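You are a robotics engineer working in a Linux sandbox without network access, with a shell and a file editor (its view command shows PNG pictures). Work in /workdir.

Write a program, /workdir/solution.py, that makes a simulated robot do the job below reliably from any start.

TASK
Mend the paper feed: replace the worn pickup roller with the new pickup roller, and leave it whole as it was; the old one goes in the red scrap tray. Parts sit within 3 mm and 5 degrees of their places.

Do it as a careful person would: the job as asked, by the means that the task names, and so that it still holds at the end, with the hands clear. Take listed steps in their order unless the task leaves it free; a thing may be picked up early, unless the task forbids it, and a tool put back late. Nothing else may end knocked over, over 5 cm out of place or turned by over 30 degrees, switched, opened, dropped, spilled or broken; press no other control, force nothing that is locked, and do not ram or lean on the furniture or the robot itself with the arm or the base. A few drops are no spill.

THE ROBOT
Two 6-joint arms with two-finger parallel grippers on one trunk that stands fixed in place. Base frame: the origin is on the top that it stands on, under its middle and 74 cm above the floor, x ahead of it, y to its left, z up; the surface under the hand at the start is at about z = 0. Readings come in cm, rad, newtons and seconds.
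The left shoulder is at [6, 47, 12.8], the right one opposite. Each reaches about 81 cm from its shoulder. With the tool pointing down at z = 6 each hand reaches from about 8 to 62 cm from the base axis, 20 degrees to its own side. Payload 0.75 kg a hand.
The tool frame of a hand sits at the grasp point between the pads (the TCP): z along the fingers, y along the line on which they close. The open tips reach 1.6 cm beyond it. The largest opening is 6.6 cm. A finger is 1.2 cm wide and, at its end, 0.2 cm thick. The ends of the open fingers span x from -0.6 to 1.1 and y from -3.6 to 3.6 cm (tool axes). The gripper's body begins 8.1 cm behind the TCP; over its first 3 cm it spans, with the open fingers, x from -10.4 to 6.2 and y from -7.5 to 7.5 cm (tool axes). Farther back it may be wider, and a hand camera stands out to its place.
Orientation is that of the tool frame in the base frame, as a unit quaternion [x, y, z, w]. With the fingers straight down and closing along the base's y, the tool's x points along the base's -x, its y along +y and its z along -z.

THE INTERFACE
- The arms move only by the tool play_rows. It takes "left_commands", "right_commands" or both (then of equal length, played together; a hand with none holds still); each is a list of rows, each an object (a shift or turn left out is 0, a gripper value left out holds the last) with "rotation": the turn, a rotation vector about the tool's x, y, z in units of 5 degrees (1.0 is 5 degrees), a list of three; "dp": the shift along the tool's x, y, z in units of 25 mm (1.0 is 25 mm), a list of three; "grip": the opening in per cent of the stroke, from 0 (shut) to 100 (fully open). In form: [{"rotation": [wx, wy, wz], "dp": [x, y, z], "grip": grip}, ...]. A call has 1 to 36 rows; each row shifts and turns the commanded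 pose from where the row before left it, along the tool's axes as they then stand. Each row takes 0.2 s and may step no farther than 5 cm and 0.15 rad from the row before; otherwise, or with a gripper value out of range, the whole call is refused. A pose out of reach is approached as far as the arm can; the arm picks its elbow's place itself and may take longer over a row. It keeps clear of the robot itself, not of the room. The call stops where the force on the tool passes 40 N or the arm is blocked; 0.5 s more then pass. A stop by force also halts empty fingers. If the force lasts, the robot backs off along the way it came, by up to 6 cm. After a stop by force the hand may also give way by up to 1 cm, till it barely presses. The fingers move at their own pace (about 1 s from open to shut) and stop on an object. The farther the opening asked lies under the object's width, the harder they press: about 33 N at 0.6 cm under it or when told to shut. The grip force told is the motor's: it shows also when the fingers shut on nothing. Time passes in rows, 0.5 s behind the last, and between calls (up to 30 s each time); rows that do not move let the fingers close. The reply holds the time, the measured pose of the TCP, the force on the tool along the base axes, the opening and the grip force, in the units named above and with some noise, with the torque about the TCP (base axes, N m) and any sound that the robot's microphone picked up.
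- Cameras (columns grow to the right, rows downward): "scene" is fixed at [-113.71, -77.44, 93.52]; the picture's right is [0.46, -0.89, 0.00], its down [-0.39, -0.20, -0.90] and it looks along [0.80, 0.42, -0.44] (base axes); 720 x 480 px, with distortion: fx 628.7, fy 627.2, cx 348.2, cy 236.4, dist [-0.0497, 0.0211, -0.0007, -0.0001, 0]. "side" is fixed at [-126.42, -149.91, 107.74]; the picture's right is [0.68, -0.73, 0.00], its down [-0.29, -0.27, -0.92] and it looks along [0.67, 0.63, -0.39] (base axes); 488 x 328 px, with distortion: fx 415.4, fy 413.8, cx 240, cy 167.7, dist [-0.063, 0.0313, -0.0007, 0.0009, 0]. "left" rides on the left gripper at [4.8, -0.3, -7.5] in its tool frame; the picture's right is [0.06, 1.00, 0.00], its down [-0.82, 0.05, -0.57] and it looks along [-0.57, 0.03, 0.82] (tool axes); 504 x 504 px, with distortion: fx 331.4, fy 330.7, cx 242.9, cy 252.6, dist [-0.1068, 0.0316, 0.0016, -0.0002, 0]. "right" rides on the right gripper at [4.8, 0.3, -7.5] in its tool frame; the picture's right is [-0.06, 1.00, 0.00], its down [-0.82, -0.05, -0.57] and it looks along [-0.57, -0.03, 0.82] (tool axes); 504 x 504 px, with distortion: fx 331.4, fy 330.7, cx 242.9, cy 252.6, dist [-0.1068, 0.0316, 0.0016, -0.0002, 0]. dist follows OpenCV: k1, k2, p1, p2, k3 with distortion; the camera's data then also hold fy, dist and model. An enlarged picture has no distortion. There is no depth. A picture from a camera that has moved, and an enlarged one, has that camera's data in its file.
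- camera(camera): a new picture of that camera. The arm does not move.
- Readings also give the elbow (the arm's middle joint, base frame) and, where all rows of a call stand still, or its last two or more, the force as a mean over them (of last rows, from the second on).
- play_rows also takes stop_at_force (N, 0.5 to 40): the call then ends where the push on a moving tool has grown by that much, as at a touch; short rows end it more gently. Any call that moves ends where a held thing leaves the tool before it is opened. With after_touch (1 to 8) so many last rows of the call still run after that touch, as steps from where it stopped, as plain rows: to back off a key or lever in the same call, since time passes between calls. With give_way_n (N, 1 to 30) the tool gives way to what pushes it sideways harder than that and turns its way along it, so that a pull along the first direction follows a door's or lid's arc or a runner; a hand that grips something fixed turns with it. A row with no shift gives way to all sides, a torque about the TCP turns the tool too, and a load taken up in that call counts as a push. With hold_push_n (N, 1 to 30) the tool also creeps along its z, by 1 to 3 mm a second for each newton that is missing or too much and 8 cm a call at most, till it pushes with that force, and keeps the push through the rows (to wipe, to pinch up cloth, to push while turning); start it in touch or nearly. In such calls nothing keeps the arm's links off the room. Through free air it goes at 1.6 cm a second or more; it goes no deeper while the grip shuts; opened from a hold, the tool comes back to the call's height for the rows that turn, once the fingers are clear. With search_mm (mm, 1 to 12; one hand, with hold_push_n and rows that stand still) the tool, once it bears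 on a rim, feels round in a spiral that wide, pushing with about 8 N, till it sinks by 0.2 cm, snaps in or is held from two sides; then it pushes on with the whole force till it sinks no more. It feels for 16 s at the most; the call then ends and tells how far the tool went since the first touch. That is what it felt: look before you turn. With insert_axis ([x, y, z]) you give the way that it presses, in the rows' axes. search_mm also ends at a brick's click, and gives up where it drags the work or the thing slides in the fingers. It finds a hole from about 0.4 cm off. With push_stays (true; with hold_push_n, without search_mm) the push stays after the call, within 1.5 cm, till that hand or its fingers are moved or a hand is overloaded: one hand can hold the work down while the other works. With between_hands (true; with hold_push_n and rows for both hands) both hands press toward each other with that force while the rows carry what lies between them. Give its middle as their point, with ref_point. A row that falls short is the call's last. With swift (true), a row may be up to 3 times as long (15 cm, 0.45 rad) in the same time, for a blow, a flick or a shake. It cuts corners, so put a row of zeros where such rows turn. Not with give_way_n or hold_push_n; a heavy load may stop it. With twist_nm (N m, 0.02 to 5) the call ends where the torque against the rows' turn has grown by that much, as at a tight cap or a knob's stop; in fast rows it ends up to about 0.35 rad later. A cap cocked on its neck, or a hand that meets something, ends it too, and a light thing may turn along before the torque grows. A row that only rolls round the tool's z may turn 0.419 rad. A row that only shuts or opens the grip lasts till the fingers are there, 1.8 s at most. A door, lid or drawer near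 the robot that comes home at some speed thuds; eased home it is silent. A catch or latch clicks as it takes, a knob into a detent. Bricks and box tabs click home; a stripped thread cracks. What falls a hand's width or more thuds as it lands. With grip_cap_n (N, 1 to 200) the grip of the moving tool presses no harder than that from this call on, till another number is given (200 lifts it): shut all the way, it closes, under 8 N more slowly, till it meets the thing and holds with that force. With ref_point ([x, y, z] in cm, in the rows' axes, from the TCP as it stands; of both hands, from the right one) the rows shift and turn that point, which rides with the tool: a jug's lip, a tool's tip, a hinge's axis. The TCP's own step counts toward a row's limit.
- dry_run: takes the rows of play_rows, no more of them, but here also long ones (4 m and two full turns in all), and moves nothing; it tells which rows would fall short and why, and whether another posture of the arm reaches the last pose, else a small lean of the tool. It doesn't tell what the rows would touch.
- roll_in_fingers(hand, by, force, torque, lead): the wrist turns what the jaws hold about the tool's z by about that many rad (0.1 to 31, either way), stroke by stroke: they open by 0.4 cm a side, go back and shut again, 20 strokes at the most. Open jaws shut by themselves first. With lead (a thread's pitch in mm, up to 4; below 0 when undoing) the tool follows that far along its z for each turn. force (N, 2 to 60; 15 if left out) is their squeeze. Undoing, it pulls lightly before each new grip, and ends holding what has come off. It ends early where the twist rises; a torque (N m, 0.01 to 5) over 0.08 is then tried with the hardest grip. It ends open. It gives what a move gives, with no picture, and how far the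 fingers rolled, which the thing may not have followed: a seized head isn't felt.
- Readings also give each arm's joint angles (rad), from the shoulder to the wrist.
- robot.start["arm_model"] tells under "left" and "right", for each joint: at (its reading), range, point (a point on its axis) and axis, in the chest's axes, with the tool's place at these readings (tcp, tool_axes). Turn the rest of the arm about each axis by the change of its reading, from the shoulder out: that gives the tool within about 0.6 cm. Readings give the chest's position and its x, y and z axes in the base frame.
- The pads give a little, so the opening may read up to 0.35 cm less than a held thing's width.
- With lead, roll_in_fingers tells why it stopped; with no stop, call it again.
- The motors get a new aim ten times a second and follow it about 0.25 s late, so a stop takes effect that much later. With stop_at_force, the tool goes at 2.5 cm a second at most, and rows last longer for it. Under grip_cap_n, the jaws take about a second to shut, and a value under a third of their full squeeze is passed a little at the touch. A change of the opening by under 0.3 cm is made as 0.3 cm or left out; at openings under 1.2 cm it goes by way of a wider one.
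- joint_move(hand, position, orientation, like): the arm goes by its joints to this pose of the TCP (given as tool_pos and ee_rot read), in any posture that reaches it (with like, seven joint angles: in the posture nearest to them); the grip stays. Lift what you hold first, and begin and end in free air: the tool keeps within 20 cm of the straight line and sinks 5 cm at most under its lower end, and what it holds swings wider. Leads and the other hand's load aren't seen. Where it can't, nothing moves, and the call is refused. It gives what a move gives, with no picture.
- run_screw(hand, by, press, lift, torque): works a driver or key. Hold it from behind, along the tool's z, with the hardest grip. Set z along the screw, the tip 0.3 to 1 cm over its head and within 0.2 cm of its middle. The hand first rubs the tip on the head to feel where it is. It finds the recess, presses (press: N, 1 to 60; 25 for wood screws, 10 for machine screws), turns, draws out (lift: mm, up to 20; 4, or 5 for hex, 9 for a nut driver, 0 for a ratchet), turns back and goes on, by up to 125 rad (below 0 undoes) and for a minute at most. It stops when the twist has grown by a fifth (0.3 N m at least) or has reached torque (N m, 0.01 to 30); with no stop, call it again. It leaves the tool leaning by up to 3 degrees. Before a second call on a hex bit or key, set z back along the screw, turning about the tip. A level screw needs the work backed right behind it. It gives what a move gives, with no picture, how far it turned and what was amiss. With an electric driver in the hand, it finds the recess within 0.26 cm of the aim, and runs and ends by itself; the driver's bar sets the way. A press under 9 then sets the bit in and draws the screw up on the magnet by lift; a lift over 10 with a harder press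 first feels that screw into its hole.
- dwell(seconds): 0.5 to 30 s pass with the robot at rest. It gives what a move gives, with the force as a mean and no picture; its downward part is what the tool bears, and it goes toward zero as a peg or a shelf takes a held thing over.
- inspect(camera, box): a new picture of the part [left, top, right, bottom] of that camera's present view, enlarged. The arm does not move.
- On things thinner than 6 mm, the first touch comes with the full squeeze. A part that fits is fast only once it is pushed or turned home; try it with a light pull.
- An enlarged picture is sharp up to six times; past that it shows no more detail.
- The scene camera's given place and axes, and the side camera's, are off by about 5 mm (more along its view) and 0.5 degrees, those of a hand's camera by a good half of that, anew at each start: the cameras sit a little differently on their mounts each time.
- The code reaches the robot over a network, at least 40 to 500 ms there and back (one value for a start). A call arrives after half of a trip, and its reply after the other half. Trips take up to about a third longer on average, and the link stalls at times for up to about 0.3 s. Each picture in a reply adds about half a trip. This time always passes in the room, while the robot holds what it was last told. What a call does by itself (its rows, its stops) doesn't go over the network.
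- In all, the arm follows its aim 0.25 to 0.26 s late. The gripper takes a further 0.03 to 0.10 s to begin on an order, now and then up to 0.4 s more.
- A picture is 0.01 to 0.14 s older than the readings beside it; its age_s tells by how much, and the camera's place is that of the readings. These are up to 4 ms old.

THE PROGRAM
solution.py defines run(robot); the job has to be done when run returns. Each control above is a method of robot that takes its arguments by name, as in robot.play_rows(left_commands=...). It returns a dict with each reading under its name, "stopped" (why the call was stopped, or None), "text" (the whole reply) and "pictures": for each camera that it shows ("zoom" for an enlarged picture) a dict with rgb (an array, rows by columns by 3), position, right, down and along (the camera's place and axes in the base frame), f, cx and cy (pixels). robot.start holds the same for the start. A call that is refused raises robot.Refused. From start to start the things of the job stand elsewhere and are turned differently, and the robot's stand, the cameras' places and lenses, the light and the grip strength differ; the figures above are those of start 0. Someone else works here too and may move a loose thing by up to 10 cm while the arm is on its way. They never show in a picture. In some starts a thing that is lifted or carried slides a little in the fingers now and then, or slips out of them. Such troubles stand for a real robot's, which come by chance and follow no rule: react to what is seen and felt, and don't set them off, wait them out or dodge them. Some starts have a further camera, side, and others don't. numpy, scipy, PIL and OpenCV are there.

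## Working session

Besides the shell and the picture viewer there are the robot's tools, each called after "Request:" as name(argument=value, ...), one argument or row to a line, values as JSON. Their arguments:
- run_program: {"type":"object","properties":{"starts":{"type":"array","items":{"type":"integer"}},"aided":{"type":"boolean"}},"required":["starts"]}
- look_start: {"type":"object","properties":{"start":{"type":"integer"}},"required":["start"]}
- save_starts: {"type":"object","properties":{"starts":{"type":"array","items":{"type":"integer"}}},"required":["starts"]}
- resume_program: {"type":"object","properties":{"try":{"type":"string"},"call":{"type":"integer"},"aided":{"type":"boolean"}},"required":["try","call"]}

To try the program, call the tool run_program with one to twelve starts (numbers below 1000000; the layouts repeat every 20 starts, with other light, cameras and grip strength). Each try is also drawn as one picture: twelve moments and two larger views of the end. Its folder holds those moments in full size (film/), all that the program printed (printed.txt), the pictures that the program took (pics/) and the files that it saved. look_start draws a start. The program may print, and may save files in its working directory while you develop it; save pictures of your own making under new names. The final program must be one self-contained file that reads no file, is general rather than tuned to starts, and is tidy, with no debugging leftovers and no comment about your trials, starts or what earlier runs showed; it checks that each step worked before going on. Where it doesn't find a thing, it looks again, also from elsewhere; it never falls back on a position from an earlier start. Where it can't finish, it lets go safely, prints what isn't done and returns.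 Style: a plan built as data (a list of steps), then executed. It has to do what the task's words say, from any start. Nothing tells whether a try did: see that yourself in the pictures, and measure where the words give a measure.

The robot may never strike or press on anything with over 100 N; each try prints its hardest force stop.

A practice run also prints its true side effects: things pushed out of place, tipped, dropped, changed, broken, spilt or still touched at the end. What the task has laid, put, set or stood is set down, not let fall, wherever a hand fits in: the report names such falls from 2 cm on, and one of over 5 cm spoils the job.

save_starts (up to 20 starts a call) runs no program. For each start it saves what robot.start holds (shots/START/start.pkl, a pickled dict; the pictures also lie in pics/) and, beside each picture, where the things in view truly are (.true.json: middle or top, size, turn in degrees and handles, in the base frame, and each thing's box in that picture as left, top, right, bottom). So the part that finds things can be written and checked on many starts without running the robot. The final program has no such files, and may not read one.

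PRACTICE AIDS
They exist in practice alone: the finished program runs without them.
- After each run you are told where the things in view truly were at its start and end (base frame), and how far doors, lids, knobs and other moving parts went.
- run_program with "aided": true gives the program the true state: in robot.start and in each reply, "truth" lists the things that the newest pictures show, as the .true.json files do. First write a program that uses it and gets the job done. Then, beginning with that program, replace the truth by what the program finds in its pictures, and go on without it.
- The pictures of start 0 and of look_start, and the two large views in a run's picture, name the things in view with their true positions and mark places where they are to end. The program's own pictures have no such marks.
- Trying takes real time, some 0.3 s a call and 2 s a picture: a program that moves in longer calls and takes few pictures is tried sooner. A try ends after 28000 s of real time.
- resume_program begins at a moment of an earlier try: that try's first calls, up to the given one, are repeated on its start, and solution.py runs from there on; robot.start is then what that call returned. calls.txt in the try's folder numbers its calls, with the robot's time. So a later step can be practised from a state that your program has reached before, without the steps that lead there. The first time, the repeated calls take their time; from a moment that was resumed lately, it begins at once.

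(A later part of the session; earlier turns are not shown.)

```bash
cd /workdir && cat src/c_models.py src/d_arm.py
```

```text
# ---------------------------------------------------------------- the shapes of things

# The paper feed without the parts of the pickup shaft; its origin is on the table under that shaft.
PLATE = Box((-3.24, 4.04), (-7.25, 6.03), (2.16, 2.36), WARM)
FEED = [
    Box((-3.81, 4.41), (-8.8, 7.6), (0, 0.3), WARM),                    # flange
    Box((-3.21, 4.01), (-7.22, 6.0), (0.3, 2.26)),                      # housing
    PLATE,
    Box((-1.4, 4.0), (-7.21, -5.22), (2.3, 5.81), DARK, 0.2),           # paper guide
    Box((-1.3, 3.9), (-5.3, -4.9), (2.5, 5.55)),
    Drum(1.5, (2.88, 5.95), DARK, 0.1, at=(0, -3.16)),                  # brake roller and its clip
    Drum(1.07, (5.95, 6.1), GREEN, at=(0, -3.16)),
    Drum(0.83, (6.15, 7.57), GREEN, 0.15, at=(0, -3.16)),
    Drum(1.32, (6.25, 7.0), at=(0, 3.2)),                               # pinion
    Drum(0.35, (2.4, 6.25), at=(0, 3.2)),
    Ring(0.3, 7.14, LIGHT, at=(0, 3.21)),
    Box((1.97, 3.85), (3.25, 5.17), (2.5, 4.11), BLUE, 0.14),           # solenoid
    Box((1.93, 3.87), (2.8, 3.15), (2.5, 4.1)),
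    Box((1.93, 3.87), (5.26, 5.6), (2.5, 4.1)),
    Drum(0.69, (2.6, 2.72), ORANGE),                                    # collar and pickup shaft
    Drum(0.35, (2.7, 8.6)),
]
FEED_PIVOT = np.array([0, 0, 6.])
GREEN_CLIP = np.array([0, -3.16, 7.2])
SHAFT_TOP = 8.65
TRAY = Box((-6.5, 6.5), (-5, 5), (0, 2.4))
TRAY_FLOOR = 0.4
LEAFLET = Box((0, 20), (-50, 50), (0, 30))      # its face and what lies behind it, whichever way it is shifted sideways
LEAFLET_LEAN = 0.46
MAST, MAST_FOOT = Drum(3, (0, 60)), Drum(5.5, (0, 5))


@dataclass
class Part:
    """A round part; its own frame has z along the bore and the origin in the middle of its underside."""
    name: str
    radius: float
    height: float
    seat: float             # the height of its underside on the shaft
    hold: float             # how far above its underside the fingertips take it when it is upright
    leeway: float           # by how many degrees the fingers may turn beside it on the shaft
    lean: float             # by how many degrees the hand leans to either side to turn it over
    solids: list            # what the cameras follow
    hull: list              # what it fills, the widest piece first
    top: tuple              # the colour, height and area of the patch by which it is found when upright
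    body: tuple             # the colour of its body, with the radius and height of a circle that shows it
    where: str              # 'shaft', 'hand', 'table', 'tray', 'feed' (loose on its plate) or 'lost'
    place: np.ndarray = None

    @property
    def middle(self):
        return self.height / 2 * UP

    @property
    def span(self):
        return np.hypot(self.radius, self.height / 2)

    @property
    def spot(self):
        return self.foot(self.place)

    def foot(self, T):
        """The point of the support under the part at this pose."""
        return apply(T, self.middle) - (self.radius if on_side(T) else self.height / 2) * UP

    def settled(self, T, spot=None):
        """The nearest pose in which the part can rest, on an end or on its side; on that spot, if one is given."""
        axis = T[:3, 2]
        rotation = align(axis, normed(axis * ([1, 1, 0] if on_side(T) else UP))) @ T[:3, :3]
        T = pose(rotation, apply(T, self.middle) - rotation @ self.middle)
        return T if spot is None else pose(position=spot - self.foot(T)) @ T


UPSIDE_DOWN = pose(turn([0, np.pi, 0]))


def lying(direction):
    return pose(turn(direction * UP) @ turn([0, np.pi / 2, 0]))


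def heading(T):
    return np.arctan2(T[1, 2], T[0, 2])


def on_side(T):
    return 45 < tilt(T) < 135


def tumbled(T):
    return tilt(T) > 45


def make_parts():
    def roller(name, radius, tyre, colour, where):
        solids = [Ring(0.424, 3.4, DARK), Drum(1.04, (3.24, 3.4), BLUE, 0.05), Drum(radius, (0.21, 3.24), tyre, 0.1),
                  Ring(0.424, 0, DARK, facing=-1)]
        return Part(name, radius, 3.4, seat=2.7, hold=1.1, leeway=0, lean=37, solids=solids, hull=[Drum(1.5, (0, 3.4))],
                    top=('blue', 3.4, 2.8), body=(colour, 1.27, 3.24), where=where)

    clip = [Drum(0.8, (0.05, 0.8), ORANGE), Drum(0.8, (0.4, 1.4), ORANGE, 0.13), Ring(0.424, 0, DARK, facing=-1)]
    gear = [Ring(0.424, 1.6, DARK), Drum(0.75, (0.5, 1.6)), Ring(0.8, 1.61, LIGHT), Ring(1.74, 0.8, DARK),
            Ring(0.424, 0, DARK, facing=-1), Ring(1.9, 0, LIGHT, facing=-1)]
    parts = [Part('clip', 0.8, 1.4, seat=7.8, hold=0.3, leeway=45, lean=35, solids=clip, hull=[Drum(0.8, (0, 1.4))],
                  top=('orange', 0.8, 2.8), body=('orange', 0.45, 0.7), where='shaft'),
             Part('gear', 1.95, 1.6, seat=6.1, hold=0.1, leeway=30, lean=44, solids=gear,
                  hull=[Drum(2.0, (0, 0.82)), Drum(0.8, (0.8, 1.6))],
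                  top=('cream', 0.7, 11), body=('cream', 1.3, 0.6), where='shaft'),
             roller('worn roller', 1.495, BEIGE, 'cream', 'shaft'),
             roller('new roller', 1.485, SLATE, 'grey', 'lost')]
    return {part.name: part for part in parts}


TIP = 1.66                  # how far the fingertips reach beyond the TCP
PAD_MIDDLE = 0.28           # the middle of the pads along the tool's x
PAD_WIDTH = 1.2
FULL_OPENING = 6.6
FINGER_EDGE = np.array([(1.463, 1.565, -1.5), (0.83, 0.18, 1.694), (0.83, 0, 1.694),
                        (-0.144, -0.014, 1.662), (-1.511, 0.371, -2)])
FINGER_SHADE = np.vstack([[(2.2, 9, -3), (2.0, 3.5, -2.2)], FINGER_EDGE, [(-2.3, 0.55, -4), (-3.4, 0.7, -7), (-4, 9, -7)]])


def on_finger(points, side, opening):
    return (points + [0, opening / 2, 0]) * [1, side, 1]


def finger_edges(opening):
    edges = []
    for side in (-1, 1):
        a, b, c, d, e = on_finger(FINGER_EDGE, side, opening)
        edges += [Edge(a, b, (1, 0, 0.5), DARK, 25), Edge(b, c, (1, 0, 1), DARK, 2),
                  Edge(c, d, (0, -side, 0), DARK, 10), Edge(d, e, (0, -side, 0), DARK, 25)]
    return edges


def hand_points(opening):
    """Points all over the fingers, the camera and the gripper's body, in the tool's frame."""
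    def grid(xs, ys, zs):
        return np.stack(np.meshgrid(xs, ys, zs), -1).reshape(-1, 3)

    finger = np.vstack([grid(np.linspace(-0.3 - 0.35 * d, 0.9 + 0.2 * d, 3), np.linspace(0, 0.25 + 0.45 * d, 3), [TIP - d])
                        for d in np.arange(0, 9.6, 0.8)])
    return np.vstack([on_finger(finger, -1, opening), on_finger(finger, 1, opening),
                      grid(np.linspace(2.5, 7.5, 5), np.linspace(-2.5, 2.5, 5), [-6, -7.5]),
                      grid(np.linspace(-10.4, 6.2, 12), np.linspace(-7.5, 7.5, 11), [-8.1, -11])])


# ---------------------------------------------------------------- the arms

JOINTS = [0, 1, 3, 4, 5, 6]


class Mishap(Exception):
    """Something went wrong that a fresh look and another go may put right."""


class Chain:
    """The kinematics of one arm."""

    def __init__(self, model, chest):
        self.at, self.limits = np.array(model['at'])[JOINTS], np.array(model['range'])[JOINTS]
        self.axes = normed(np.array(model['axis'], float)[JOINTS] @ chest[:3, :3].T)
        self.points = apply(chest, np.array(model['point'])[JOINTS])
        self.home = chest @ pose(nearest_rotation(model['tool_axes']), model['tcp'])
        self.shoulder, elbow, wrist = self.points[[1, 2, 4]]
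        self.length = norm(elbow - self.shoulder) + norm(wrist - elbow)
        self.wrist = apply(inv(self.home), wrist)

    def forward(self, q):
        """The tool's pose and the Jacobian at the joint angles q."""
        T, axes, points = np.eye(4), [], []
        for axis, point, rotation in zip(self.axes, self.points, turn(self.axes * (q - self.at)[:, None])):
            axes.append(T[:3, :3] @ axis)
            points.append(apply(T, point))
            T = T @ pose(rotation, point - rotation @ point)
        T = T @ self.home
        return T, np.vstack([np.cross(axes, T[:3, 3] - np.array(points)).T, np.transpose(axes)])

    def solve(self, goal, q):
        """Joint angles near q that reach the goal, or None."""
        weights = np.array([1, 1, 1, 20, 20, 20])
        for _ in range(60):
            T, jacobian = self.forward(q)
            miss, jacobian = weights * np.r_[goal[:3, 3] - T[:3, 3], rotvec(goal @ inv(T))], weights[:, None] * jacobian
            if np.abs(miss).max() < 1e-3:
                return q
            change = np.linalg.solve(jacobian.T @ jacobian + 0.05 * np.eye(6), jacobian.T @ miss)
            q = np.clip(wrapped(q + change * min(1, 0.4 / np.abs(change).max())), *self.limits.T)
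        return None

    def spare(self, T):
        """How much farther the arm could stretch from this tool pose."""
        return self.length - norm(apply(T, self.wrist) - self.shoulder)


class Calibration:
    """A Kalman filter over the feed's place and, for each arm, what its readings are off by."""
    OFFSETS, BASE, MOUNT, DRIFT = slice(0, 6), slice(6, 9), slice(9, 15), slice(15, 21)
    ARM = {'left': slice(3, 24), 'right': slice(24, 45)}
    WANDER = np.r_[[0.04] * 3, [0.003] * 3]

    def __init__(self):
        arm = np.r_[0.025, 0.008, 0.008, 0.06, 0.03, 0.05, 0.3, 0.3, 0.15, [0.35] * 3, [0.004] * 3, self.WANDER]
        self.state = np.zeros(45)
        self.covariance = np.diag(np.r_[5, 5, 0.3, arm, arm] ** 2)

    def feed(self, state=None):
        x, y, yaw = (self.state if state is None else state)[:3]
        return pose(turn(yaw * UP), [x, y, 0])

    def wander(self, name, distance):
        """The part of an arm's error that no offset explains changes as the arm moves."""
        index, keep = np.arange(45)[self.ARM[name]][self.DRIFT], np.exp(-distance / 25)
        self.state[index] *= keep
        self.covariance[index, :] *= keep
        self.covariance[:, index] *= keep
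        self.covariance[index, index] += (1 - keep ** 2) * self.WANDER ** 2

    def update(self, predict, fit, pivot, floor):
        """Take in a fitted pose that predict(state) should equal. An implausible one is refused."""
        centre = pose(position=pivot)

        def miss(state):
            return twist(inv(predict(state) @ centre) @ fit.pose @ centre)

        state, noise = self.state, np.linalg.inv(fit.information) + np.diag(np.square(floor))
        for _ in range(2):
            error = miss(state)
            slope = np.stack([(error - miss(state + 1e-5 * e)) / 1e-5 for e in np.eye(len(state))], 1)
            expected = slope @ self.covariance @ slope.T + noise
            gain = self.covariance @ slope.T @ np.linalg.inv(expected)
            surprise = error + slope @ (state - self.state)
            state = self.state + gain @ surprise
        self.chi = surprise @ np.linalg.solve(expected, surprise)
        if self.chi > 60:
            return False
        self.state, self.covariance = state, self.covariance - gain @ expected @ gain.T
        return True


class Hand:
    """One arm with its gripper and camera. Its goals are true poses; the calibration turns them into commands."""

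    def __init__(self, robot, calibration, name):
        self.robot, self.calibration, self.name = robot, calibration, name
        self.side = 1 if name == 'left' else -1
        start = robot.start
        self.chain = Chain(start['arm_model'][name], pose(np.transpose(start['chest axes']), start['chest position']))
        self.reading = None
        self.note(start)
        self.command = self.reading
        self.lens = View(start['pictures'][name])
        self.told_mount, self.table = inv(self.reading) @ self.lens.told, self.lens.table_tint()
        self.knows_fingers = self.calibrated = False
        self.heard = ''
        self.load, self.grasp = None, None      # the part in the fingers and its pose in the tool's frame
        self.width, self.secure = 0., False     # the opening at which it was taken; whether it is known to sit well

    def note(self, reply):
        def read(key):
            return np.array(reply[f'{self.name}_{key}'])

        before, self.reading = self.reading, pose(Rotation.from_quat(read('ee_rot')).as_matrix(), read('tool_pos'))
        self.joints, self.force, self.opening = read('joint angles')[JOINTS], read('force'), float(read('grip_width'))
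        if before is not None:
            moved = twist(inv(before) @ self.reading)
            self.calibration.wander(self.name, norm(moved[:3]) + 10 * norm(moved[3:]))

    def errors(self, state=None):
        return (self.calibration.state if state is None else state)[Calibration.ARM[self.name]]

    def corrected(self, reading, joints, state=None):
        errors = self.errors(state)
        bent = self.chain.forward(joints + errors[Calibration.OFFSETS])[0] @ inv(self.chain.forward(joints)[0])
        return pose(position=errors[Calibration.BASE]) @ bent @ reading @ nudge(errors[Calibration.DRIFT])

    @property
    def pose(self):
        return self.corrected(self.reading, self.joints)

    @property
    def height(self):
        return self.pose[2, 3]

    def mount(self, state=None):
        return nudge(self.errors(state)[Calibration.MOUNT]) @ self.told_mount

    def yaw(self, T):
        """The tool's turn about the vertical, counted from the middle of the wrist's range."""
        return wrapped(np.arctan2(-T[0, 1], T[1, 1]) + 0.7 * self.side)

    def points(self):
        """Points all over the hand and its load, in the tool's frame."""
        ends = [] if self.load is None else [circle(self.load.radius, height) for height in (0, self.load.height)]
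        return np.vstack([hand_points(self.opening), *(apply(self.grasp, end) for end in ends)])

    def aim(self, goal):
        """The reading at which the tool truly stands at the goal, or None if that is out of reach."""
        reading, joints = goal, self.joints
        for _ in range(3):
            joints = self.chain.solve(reading, joints)
            if joints is None:
                return None
            reading = goal @ inv(self.corrected(reading, joints)) @ reading
        return reading

    def spare(self, goal):
        reading = self.aim(goal) if self.chain.spare(goal) > 0.2 else None
        return -1. if reading is None else self.chain.spare(reading)

    # moving

    def play(self, rows, **options):
        for first in range(0, len(rows), 36):
            reply = self.robot.play_rows(**{self.name + '_commands': rows[first:first + 36]}, **options)
            self.note(reply)
            self.heard += str(reply.get('heard') or '')
            if reply['stopped'] or first + 36 >= len(rows):
                break
        if reply['stopped'] or norm(self.command[:3, 3] - self.reading[:3, 3]) > 3.5:
            self.command = self.reading
        if self.load is not None and self.opening < self.width - 0.5:
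            part = self.release('lost')
            raise Mishap(f'the {part.name} has slipped out of the fingers')
        return reply['stopped']

    def drive(self, commands, step, **options):
        """Go through the commanded poses on straight lines."""
        rows = []
        for command in commands:
            shift, spin = np.split(twist(inv(self.command) @ command), 2)
            n = max(1, int(np.ceil(max(norm(shift) / step, norm(spin) / 0.12))))
            rows += [{'dp': (turn(-spin * i / n) @ shift / n / 2.5).tolist(),
                      'rotation': (np.degrees(spin) / n / 5).tolist()} for i in range(n)]
            self.command = command
        return self.play(rows, **options)

    def go(self, *goals, step=2.):
        commands = [self.aim(goal) for goal in goals]
        if any(command is None for command in commands):
            raise Mishap(f'the {self.name} hand cannot reach a pose on its way')
        stopped = self.drive(commands, step)
        if stopped:
            raise Mishap(f'the {self.name} hand was stopped: {stopped}')
        astray = (self.reading - self.command)[:2, 3]
        if norm(astray) > 0.7:      # more than the joints' play: the robot's own aim has been moved
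            self.command = pose(position=[*astray, 0]) @ self.command
            self.drive(commands[-1:], step)

    def shift(self, by, spin=(0, 0, 0), step=1., **options):
        return self.drive([pose(turn(spin) @ self.command[:3, :3], self.command[:3, 3] + by)], step, **options)

    def grip(self, opening, **options):
        self.play([{'grip': float(np.clip(100 * opening / FULL_OPENING, 0, 100))}], **options)

    def take(self, part, place):
        """Shut the fingers on a part that stands at this pose."""
        self.grip(0)
        if abs(self.opening - (2 * part.radius - 0.1)) > 0.3:
            raise Mishap(f'the fingers missed the {part.name}')
        self.load, self.grasp, self.width, part.where = part, inv(self.pose) @ place, self.opening, 'hand'
        self.grasp[1, 3] -= apply(self.grasp, part.middle)[1]

    def release(self, where):
        """Note that the load is no longer held."""
        part, self.load = self.load, None
        part.place, part.where = part.settled(self.pose @ self.grasp), where
        return part

    def miss(self, goal, point=(0, 0, 0)):
        """What is left to go, for a point that rides with the tool: a shift and a turn."""
        now = self.pose
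        return apply(goal, point) - apply(now, point), rotvec(goal @ inv(now))

    def rise_to(self, height):
        """Go straight up. The joints have play, so the command has to lead."""
        for _ in range(8):
            short = height - self.height
            if short < 0.15:
                return
            slack = np.clip(1.0 - (self.command[2, 3] - self.reading[2, 3]), 0.1, 1.4)
            self.shift((short + 0.6 * slack) * UP, step=0.7)

    def descend(self, goal, point=(0, 0, 0), step=0.7, push=12.):
        """Come straight down to the goal and steer the sideways miss out on the way.

        False if something holds the tool back before it is there.
        """
        free = np.clip(self.force[2], 3., 6.)
        for _ in range(60):
            shift, spin = self.miss(goal, point)
            left = -shift[2]
            if left < 0.12:
                return True
            down = min(left - 0.04, max(step, 0.4 * left - 0.5))
            aside = 0.6 * shift[:2] * (norm(shift[:2]) > 0.035)
            stopped = self.shift(np.r_[aside, -down] - np.cross(0.5 * spin, self.pose[:3, :3] @ point), 0.5 * spin)
            if stopped or self.force[2] - free > push:
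                break
        return False

    def press(self, height, push, step=0.25, until=None):
        """Go straight down till the tool is at that height. False if that push or that sound comes first."""
        free = np.clip(self.force[2], 2., 6.)
        for _ in range(int((self.height - height + 3) / step)):
            if self.height < height:
                return True
            if self.shift(-step * UP) or self.force[2] - free > push or until and until in self.heard:
                break
        return self.height < height

    def feel_for_hole(self):
        """Let the held part feel round on what it bears on, till it sinks."""
        self.ease()
        self.play([{}] * 3, hold_push_n=5, search_mm=3)

    def ease(self):
        """Stop bearing down, without lifting."""
        below = self.reading[2, 3] - self.command[2, 3]
        if below > 0.3:
            self.shift((below - 0.1) * UP)

    # looking

    def look(self, around=None, radius=0.):
        """A picture, enlarged to a ball around a point of the room if one is given."""
        if around is None:
            reply = self.robot.camera(camera=self.name)
        else:
            point = apply(inv(self.pose @ self.mount()), around)
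            half = np.clip(self.lens.focal[0] * radius / max(point[2], 1), 42, self.lens.size.min() / 2 - 2)
            middle = np.clip(self.lens.pixels(point)[0], half, self.lens.size - half)
            reply = self.robot.inspect(camera=self.name, box=[int(v) for v in np.r_[middle - half, middle + half]])
        view = View(next(iter(reply['pictures'].values())))
        reading, joints = view.told @ inv(self.told_mount), self.joints
        view.eye = lambda state=None: self.corrected(reading, joints, state) @ self.mount(state)
        view.opening, view.table = self.opening, self.table
        if not self.knows_fingers and around is None and self.load is None:
            self.knows_fingers = self.find_fingers(view)
        self.shade(view)
        return view

    def shade(self, view):
        covered = np.zeros(view.blind.shape, np.uint8)
        for side in (-1, 1):
            corners = view.pixels(apply(inv(self.mount()), on_finger(FINGER_SHADE, side, view.opening)))
            cv2.fillPoly(covered, [np.round(np.clip(corners, -5000, 5000)).astype(np.int32)], 1)
        view.blind = cv2.dilate(covered, np.ones((11, 11), np.uint8)) > 0

    def find_fingers(self, view):
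        """Learn from the fingers in the picture where the camera sits on the gripper."""
        pivot = np.array([0, 0, 1.5])
        fit = track(view, finger_edges(view.opening), inv(self.mount()), [0.5] * 3 + [0.004] * 3, 25, pivot)
        fit.information = fit.information - np.diag([0, 0, 0, 1, 1, 1]) * 0.99 / 0.004 ** 2
        return fit.share > 0.8 and self.calibration.update(lambda state: inv(self.mount(state)), fit, pivot,
                                                           [0.01, 0.01, 0.02, 0.01, 0.01, 0.01])
```

```bash
cd /workdir && cat src/e_find.py && sed -n 1,330p src/f_job.py
```

```text
# ---------------------------------------------------------------- finding things by their colours

COLOURS = {     # tests on a pixel's light, and on how much bluer and greener it is than the table
    'red': lambda light, blue, green: (blue < -0.6) & (green < -0.42),
    'orange': lambda light, blue, green: (blue < -0.85) & (green > -0.4),
    'green': lambda light, blue, green: green > 0.35,
    'blue': lambda light, blue, green: blue > 0.17,
    'cream': lambda light, blue, green: (blue < -0.35) & (blue > -0.85) & (green > -0.25) & (light > 0.3) | (light > 1.75),
    'paper': lambda light, blue, green: (blue < -0.22) & (blue > -0.85) & (green > -0.25) & (light > 0.5) | (light > 1.75),
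    'grey': lambda light, blue, green: (blue > -0.37) & (blue < -0.13) & (light < 1.6),
    'table': lambda light, blue, green: (np.abs(blue) < 0.18) & (np.abs(green) < 0.15) & (light < 1.75),
}


def coloured(view, colour, width=3):
    """The pixels of that colour, without specks and lines thinner than the width."""
    mask = COLOURS[colour](*np.moveaxis(view.tone(1.0) - view.table, 2, 0)) & ~view.blind
    return cv2.morphologyEx(mask.astype(np.uint8), cv2.MORPH_OPEN, np.ones((width, width), np.uint8)) > 0


def sample(view, colour, points, others=()):
    """For points of the camera's frame: 1 where they show that colour, -1 where not and 0 where they are not seen."""
    seen = view.sees(points)
    for place, solids in others:
        for solid in solids:
            seen &= ~hides(solid, apply(inv(place), points), inv(place)[:3, 3], 0.3)
    column, row = np.clip(view.pixels(points), 0, view.size - 1).astype(int).T
    return seen * np.where(coloured(view, colour)[row, column], 1., -1.)


def on_level(view, pixels, height):
    """Where the rays through these pixels meet a level plane."""
    eye = view.eye()
    rays = view.rays(pixels) @ eye[:3, :3].T
    return eye[:3, 3] + rays * ((height - eye[2, 3]) / np.minimum(rays[:, 2], -0.05))[:, None]


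def patches(view, colour, height, area):
    """The places of the patches that would be roughly that large if they lay at that height."""
    _, _, stats, centres = cv2.connectedComponentsWithStats(coloured(view, colour).astype(np.uint8))
    points = on_level(view, np.nan_to_num(centres), height)
    sizes = stats[:, cv2.CC_STAT_AREA] * apply(inv(view.eye()), points)[:, 2] ** 2 / np.prod(view.focal)
    return [point for point, size in zip(points[1:], sizes[1:]) if 0.25 * area < size < 3 * area]


def painted(view, part, T):
    """Whether a part at the pose T in the camera shows its own colours."""
    circles = [part.body]
    if normed(inv(T)[:3, 3] - part.height * UP)[2] > 0.4:
        circles.append((part.top[0], 0.62, part.height))
    return all(sample(view, colour, apply(T, circle(radius, height))).sum() > 0 for colour, radius, height in circles)


def find_tray(view, expected, others):
    """The tray's pose that covers the red in the picture best, and the share of the tray that shows."""
    cell, size = 0.4, TRAY.high[:2] - TRAY.low[:2]
    grid = np.stack(np.meshgrid(np.arange(-5, 62, cell), np.arange(-55, 55, cell), [1.5], indexing='ij'), -1)[:, :, 0]
    evidence = sample(view, 'red', apply(inv(view.eye()), grid.reshape(-1, 3)), others)
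    evidence = (evidence * cell ** 2 / np.prod(size)).reshape(grid.shape[:2]).astype(np.float32)
    offsets = np.stack(np.meshgrid(*[np.arange(-23, 24) * cell] * 2, indexing='ij'), -1)
    penalty = 0. if expected is None else 0.002 * norm(grid[..., :2] - expected[:2, 3])
    options = []
    for yaw in np.radians(np.arange(0, 180, 4)):
        inside = np.min(size / 2 - np.abs(offsets @ turn(yaw * UP)[:2, :2]), -1)
        share = cv2.filter2D(evidence, -1, np.clip(0.5 + inside / 1.5, 0, 1).astype(np.float32), borderType=cv2.BORDER_CONSTANT)
        score = share - penalty - (0. if expected is None else 0.01 * np.sin(yaw - rotvec(expected)[2]) ** 2)
        best = np.unravel_index(score.argmax(), score.shape)
        options.append((score[best], share[best], yaw, *grid[best][:2]))
    _, share, yaw, x, y = max(options)
    return pose(turn(yaw * UP), [x, y, 0]), share


def find_leaflet(view, feed):
    """The pose of the leaflet's leaning face, from the line on which it meets the table, or None."""
    paper, table = coloured(view, 'paper', 7), coloured(view, 'table')
    rows, columns = np.nonzero(paper[5:] & ~paper[4:-1] & table[:-5])
    if len(rows) < 30:
        return None
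    foot = on_level(view, np.c_[columns, rows + 4.5], 0)
    foot = foot[(apply(inv(feed), foot)[:, 0] > 7.5) & (foot[:, 0] < 60) & (np.abs(foot[:, 1]) < 42)]
    options = [(0, 0., 0.)]
    for yaw in np.radians(np.arange(-35, 36)):
        distances = np.sort(foot @ [np.cos(yaw), np.sin(yaw), 0])
        options += zip(np.searchsorted(distances, distances + 0.6) - np.arange(len(foot)), distances, [yaw] * len(foot))
    count, distance, yaw = max(options)
    return pose(turn(yaw * UP)) @ pose(turn([0, LEAFLET_LEAN, 0]), [distance, 0, 0]) if count > 50 else None


# ---------------------------------------------------------------- the bench

LOOKOUT_HEIGHT = 31
LOOKOUTS = [(13, 14, 0), (26, 14, 0), (17, -2, 0), (19, 30, 0), (33, 28, 0), (34, 10, 0), (14, 24, -90), (30, 30, -90)]


class Bench:
    """What stands where, and the looking and travelling that it takes to know that."""

    def __init__(self, robot):
        self.robot, self.calibration, self.parts = robot, Calibration(), make_parts()
        self.hands = [Hand(robot, self.calibration, name) for name in ('right', 'left')]
        self.trunk = [MAST, MAST_FOOT, *(Drum(7, (0, 18), at=hand.chain.shoulder[:2]) for hand in self.hands)]
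        self.busy = None
        self.feed_found = False
        self.tray = self.leaflet = None

    # what stands where

    @property
    def feed(self):
        return self.calibration.feed()

    def on_shaft(self, part, height=None):
        return raised(self.feed, part.seat if height is None else height)

    def support(self, spot):
        """What a loose part at this spot rests on."""
        if self.tray is not None and np.all(np.abs(apply(inv(self.tray), spot)[:2]) < TRAY.high[:2] - 0.5):
            return 'tray'
        return 'feed' if PLATE.distance(apply(inv(self.feed), [spot]))[0] < 1 else 'table'

    def standing(self, without=None):
        """The feed and the parts outside the hands, as poses with solids."""
        things = [(self.feed, FEED)] if self.feed_found else []
        for part in self.parts.values():
            place = self.on_shaft(part) if part.where == 'shaft' else part.place
            if self.feed_found and part is not without and part.where not in ('hand', 'lost'):
                things.append((place, part.hull))
        return things

    def clearance(self, points, without=None):
        things = self.standing(without) + [(np.eye(4), self.trunk), (self.tray, [TRAY]), (self.leaflet, [LEAFLET])]
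        return min(solid.distance(apply(inv(place), points)).min()
                   for place, solids in things if place is not None for solid in solids)

    def in_the_way(self, hand, view, without=None):
        """What may hide something in this view, with its poses in the camera."""
        others = [(inv(view.eye()) @ place, solids) for place, solids in self.standing(without) if solids is not without]
        if hand.load is not None and hand.load is not without:
            others.append((inv(hand.mount()) @ hand.grasp, hand.load.hull))
        return others

    # getting about

    def use(self, hand):
        for other in self.hands:
            if other is not hand:
                self.rest(other)
        self.busy = hand
        if self.feed_found and not hand.calibrated:
            self.calibrate(hand)

    def rest(self, hand):
        goal = pose(pointing_down(0), [25, 35 * hand.side, 26])
        if norm(hand.pose[:3, 3] - goal[:3, 3]) > 5:
            self.travel(hand, goal)

    def travel(self, hand, goal):
        """Go to the goal, round the mast and over whatever else stands between."""
        start, points = hand.pose, hand.points()
        swing = (hand.yaw(goal) - hand.yaw(start)) * UP
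        shift, spin = goal[:3, 3] - start[:3, 3], rotvec(inv(pose(turn(swing)) @ start) @ goal)
        count = int(max(norm(shift[:2]) / 2, norm(swing) / 0.15, norm(spin) / 0.15)) + 2
        way = [pose(turn(t * swing) @ start[:3, :3] @ turn(t * spin), start[:3, 3] + t * shift) for t in np.linspace(0, 1, count)]
        way[1:-1] = [self.cleared(T, points) for T in way[1:-1]]
        steps = np.abs(np.arange(count) - np.arange(count)[:, None])
        heights = np.max([T[2, 3] for T in way] - 2. * np.maximum(steps - 1, 0), 1)
        if heights[0] > start[2, 3] + 1:
            hand.rise_to(heights[0] - 0.5)
        way = [self.within_reach(hand, raised(T, height - T[2, 3]), 1) for T, height in zip(way[1:], heights[1:])]
        hand.go(*way, goal, step=2.5)

    def cleared(self, T, points):
        """The pose, moved out from the mast and up till these points of the tool are clear of everything."""
        while MAST.distance(apply(T, points)).min() < 1:
            T = pose(position=0.5 * normed(T[:3, 3] * [1, 1, 0])) @ T
        while T[2, 3] < 32 and self.clearance(apply(raised(T, -0.8), points)) < 0.8:
            T = raised(T, 0.5)
        return T

    def within_reach(self, hand, goal, margin=2.5):
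        """The goal, drawn toward the shoulder as far as the arm needs."""
        toward = pose(position=normed((hand.chain.shoulder - goal[:3, 3]) * [1, 1, 0]))
        while hand.chain.spare(goal) < margin + 2 and hand.spare(goal) < margin:
            goal = toward @ goal
        return goal

    def work_yaw(self, hand):
        """At the shaft the fingers close across the row of rollers, with the camera toward the own shoulder."""
        return np.degrees(self.calibration.state[2]) - 90 * hand.side

    # looking

    def calibrate(self, hand):
        """Look at the feed from near by, to learn what this arm's readings are off by."""
        for height in (19, 14.5):
            goal = pose(pointing_down(self.work_yaw(hand)), apply(self.feed, [0, 2 * hand.side, height]))
            self.travel(hand, self.within_reach(hand, goal))
            hand.calibrated |= self.spot_feed(hand, hand.look())
        if not hand.calibrated:
            raise Mishap(f'the {hand.name} hand does not see the paper feed')

    def fit_feed(self, hand, view, guess, reach):
        return track(view, FEED, inv(view.eye()) @ guess, [1, 1, 1, 0.1, 0.1, 0.1], reach, FEED_PIVOT,
                     self.in_the_way(hand, view, FEED))

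    def learn_from(self, view, fit):
        return fit.share > 0.7 and self.calibration.update(lambda state: inv(view.eye(state)) @ self.calibration.feed(state),
                                                           fit, FEED_PIVOT, [0.01, 0.01, 0.02, 0.0015, 0.0015, 0.001])

    def see_feed(self, hand):
        """Measure afresh how the hand stands to the feed."""
        view = hand.look()
        if not (self.learn_from(view, self.fit_feed(hand, view, self.feed, 10)) or self.spot_feed(hand, view)):
            raise Mishap('the paper feed is not seen')

    def spot_feed(self, hand, view):
        """Find the feed by its green clip; at first also by the orange one beside it."""
        fits = []
        for green in patches(view, 'green', GREEN_CLIP[2], 3.5):
            if self.feed_found:
                yaws = [self.calibration.state[2]] if norm(green - apply(self.feed, GREEN_CLIP)) < 7 else []
            else:
                ways = [orange - green for orange in patches(view, 'orange', 8.6, 2.8)]
                yaws = [np.arctan2(-x, y) for x, y, _ in ways if abs(np.hypot(x, y) - norm(GREEN_CLIP[:2])) < 1]
            reach = np.clip(0.9 * view.focal[0] / norm(green - view.eye()[:3, 3]), 6, 20)
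            for yaw in yaws:
                for change in (0, -0.15, 0.15):
                    guess = pose(turn((yaw + change) * UP), green - turn((yaw + change) * UP) @ GREEN_CLIP)
                    fits.append(self.fit_feed(hand, view, guess, reach))
        fit = max(fits, key=lambda fit: fit.share, default=None)
        if fit is None or fit.count < 200:
            return False
        if not self.feed_found:
            place = view.eye() @ fit.pose
            self.calibration.state[:3] = *apply(place, FEED_PIVOT)[:2], rotvec(place)[2]
        if not self.learn_from(view, fit):
            return False
        self.feed_found = True
        return True

    def spot_leaflet(self, hand, view):
        if self.spot_feed(hand, view):
            self.leaflet = find_leaflet(view, self.feed)
        return self.leaflet is not None

    def spot_tray(self, hand, view, enough=0.6):
        place, share = find_tray(view, self.tray, self.in_the_way(hand, view))
        if share > enough:
            self.tray = place
        return share > enough

    def fit_part(self, hand, view, part, place, aside, up, reach):
        """Fit a resting part whose place may be off by so much sideways and in height."""
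        spread = [up, aside, aside, 0.2, 0.005, 0.001] if on_side(place) else [aside, aside, up, 0.005, 0.005, 0.001]
        return track(view, part.solids, inv(view.eye()) @ place, spread, reach, part.middle,
                     self.in_the_way(hand, view, part), 0.1)

    def see_part(self, hand, part, places, aside, up):
        """Measure a part that should be near one of these poses in an enlarged picture; its pose, or None."""
        view = hand.look(apply(places[0], part.middle), part.span + 0.9)
        fits = [self.fit_part(hand, view, part, place, aside, up, 20) for place in places]
        fits = [fit for fit in fits if fit.share > 0.5 and painted(view, part, fit.pose)]
        return view.eye() @ max(fits, key=lambda fit: fit.support).pose if fits else None

    def guesses(self, view, part):
        """The poses in which the part may rest at the patches of its colours. A fallen one may lie in any way."""
        fallen = part.where == 'lost' and part.place is not None
        last = np.eye(4) if part.place is None else part.place
        if fallen:
            ways = [pose(None if tumbled(last) else last[:3, :3]), UPSIDE_DOWN, *map(lying, np.radians(range(0, 360, 30)))]
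        else:
            ways = [lying(heading(last)) if on_side(last) else last]
        for level in (0., PLATE.high[2]) if fallen or part.where == 'feed' else (0.,):
            for way in ways:
                place = part.settled(way, level * UP)
                colour, height, area = part.top
                if tumbled(way):
                    colour, height, area = part.body[0], apply(place, part.middle)[2] - level, 2.5 * part.radius * part.span
                points = [point for point in patches(view, colour, level + height, area)
                          if self.is_free(point, part) and (not level or self.support(point - height * UP) == 'feed')]
                for point in sorted(points, key=lambda point: self.away(part, point))[:4]:
                    yield part.settled(way, point - height * UP)

    def is_free(self, point, part):
        """Whether the point lies on the bench and outside all known things but this part."""
        things = self.standing(part) + ([] if self.leaflet is None else [(self.leaflet, [LEAFLET])])
        return 0 < point[0] < 55 and abs(point[1]) < 50 and all(
            solid.distance(apply(inv(place), [point]))[0] > 0.3 for place, solids in things for solid in solids)

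    def away(self, part, point):
        return norm((point - (self.feed[:3, 3] if part.place is None else part.spot))[:2])

    def spot_part(self, hand, view, part):
        """Find a loose part in a whole picture, and make sure of it in an enlarged one."""
        fits = [self.fit_part(hand, view, part, guess, 1, 0.3,
                              np.clip(0.7 * view.focal[0] / norm((guess - view.eye())[:3, 3]), 5, 20))
                for guess in self.guesses(view, part)]
        places = [view.eye() @ fit.pose for fit in sorted(fits, key=lambda fit: -fit.support) if fit.share > 0.35]
        for _ in range(4):
            if not places:
                break
            likeliest = min(places, key=lambda place: self.away(part, part.foot(place)))
            beside = [norm(part.foot(place) - part.foot(likeliest)) < 2 for place in places]
            found = self.see_part(hand, part, [place for place, near in zip(places, beside) if near], 0.5, 0.4)
            if found is not None:
                part.place = part.settled(found)
                part.where = self.support(part.spot)
                return True
            places = [place for place, near in zip(places, beside) if not near]
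        return False

    def search(self, what, spot, near):
        """Look from one place after the other, the likeliest first, till spot(hand, view) has found its thing."""
        stations = [(hand, pose(pointing_down(yaw * hand.side), [x, y * hand.side, LOOKOUT_HEIGHT]))
                    for hand in self.hands for x, y, yaw in LOOKOUTS]
        stations = [(hand, goal) for hand, goal in stations if hand.chain.spare(goal) > 0]
        while stations:
            costs = [norm(apply(goal, [-9, 0, 0])[:2] - near[:2]) + 12 * (hand is not self.busy) for hand, goal in stations]
            hand, goal = stations.pop(int(np.argmin(costs)))
            self.use(hand)
            if hand.load is None and hand.opening < FULL_OPENING - 0.5:
                hand.grip(FULL_OPENING)
            if norm(hand.pose[:3, 3] - goal[:3, 3]) > 3:
                self.travel(hand, self.within_reach(hand, goal))
            if spot(hand, hand.look()):
                return
        raise Mishap(f'the {what} is nowhere to be seen')

    def find_feed(self):
        self.search('paper feed', self.spot_feed, np.array([24., -1.]))

    def find_leaflet(self):
        try:
            self.search('leaflet', self.spot_leaflet, self.feed[:2, 3])
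        except Mishap as mishap:
            print(f'{mishap}; going on without it')

    def find_tray(self):
        self.search('scrap tray', self.spot_tray, (self.feed if self.tray is None else self.tray)[:2, 3])

    def find_part(self, name):
        part = self.parts[name]
        self.search(name, lambda hand, view: self.spot_part(hand, view, part),
                    self.feed[:2, 3] if part.place is None else part.spot)


# ---------------------------------------------------------------- the job

HOVER = 4.2     # how high above the table a carried part stays, so that it clears the others


class Job(Bench):
    """The handling of the parts."""

    def see_load(self, hand):
        """Find how the part sits between the fingers, also if it has slid or swung there."""
        part, tool = hand.load, hand.pose
        view = hand.look(apply(tool @ hand.grasp, part.middle), part.span + 1.1)
        seen, others = inv(view.eye()) @ tool, self.in_the_way(hand, view, part)

        def fit_from(grasp, freedom):
            return track(view, part.solids, seen @ grasp, [0.3, 0.3, 0.3, freedom, freedom, 0.001], 22, part.middle, others, 0.1)

        def merit(fit):
            return fit.share * min(1., 1.1 * fit.count / kept.count) - 0.004 * tilt(inv(kept.pose) @ fit.pose)

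        pads = pose(position=[PAD_MIDDLE, 0, 1.1])
        slides = [pads @ nudge([0, 0, down, 0, swing, 0]) @ inv(pads) for down in (0, 0.5, 1) for swing in (0, -0.3, 0.3)]
        kept = fit_from(hand.grasp, 0.005)
        free = max((fit_from(slide @ hand.grasp, 0.1) for slide in slides), key=merit)
        change = inv(kept.pose) @ free.pose
        fit = free if merit(free) > kept.share + 0.02 and (tilt(change) > 2.5 or norm(change[:3, 3]) > 0.3) else kept
        if fit.share > 0.5:
            hand.grasp = inv(seen) @ fit.pose
        depth = TIP - apply(hand.grasp, part.hull[0].z[1] * UP)[2]
        hand.secure = fit.share > 0.5 and tilt(hand.grasp) > 168 and depth > 0.25

    def see_near(self, hand, part):
        """Find the part under the hand; how far it is from where it was thought to be."""
        expected = part.spot
        if not any(self.spot_part(hand, hand.look(), part) for _ in range(2)):
            part.where = 'lost'
            raise Mishap(f'the {part.name} is not where it was')
        return self.away(part, expected)

    def see_on_shaft(self, hand, part):
        """How far the part sits above its seat, or None if it is not on the shaft."""
        self.see_feed(hand)
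        place = self.see_part(hand, part, [self.on_shaft(part)], 0.05, 0.5)
        return None if place is None or norm((place - self.feed)[:2, 3]) > 0.3 else place[2, 3] - part.seat

    def see_how_it_lies(self, part):
        """Look at a part that may have tumbled from a slant, which shows one of its ends."""
        for _ in range(3):
            hands, before, where = self.able_hands(part, part.where), part.place, part.where
            hand = self.busy if self.busy in hands else hands[0]
            self.use(hand)
            rotation = pointing_down(self.best_yaw(hand, part, before)[0])
            goal = pose(rotation, part.spot + 6 * rotation[:, 0] + 11 * UP)
            self.travel(hand, self.within_reach(hand, self.cleared(goal, hand.points())))
            part.where = 'lost'
            if not self.spot_part(hand, hand.look(), part):
                part.where = where
            if tilt(inv(before) @ part.place) < 20:
                return

    # taking

    def grasp_pose(self, part, place, yaw, lean=0.):
        rotation, tips = pointing_down(yaw, lean), apply(place, part.hold * UP)
        if lean or tumbled(place):
            waist, angle = apply(place, np.mean(part.hull[0].z) * UP), np.radians(abs(lean))
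            room_below = waist[2] - part.foot(place)[2] - 0.2 - PAD_WIDTH / 2 * np.sin(angle)
            tips = waist + min(0.8, room_below / np.cos(angle)) * rotation[:, 2]
        return pose(rotation, tips - rotation @ [PAD_MIDDLE, 0, TIP])

    def best_yaw(self, hand, part, place, leans=(0,)):
        """The yaw that leaves the hand most room at this place, at all these leans, and that room."""
```

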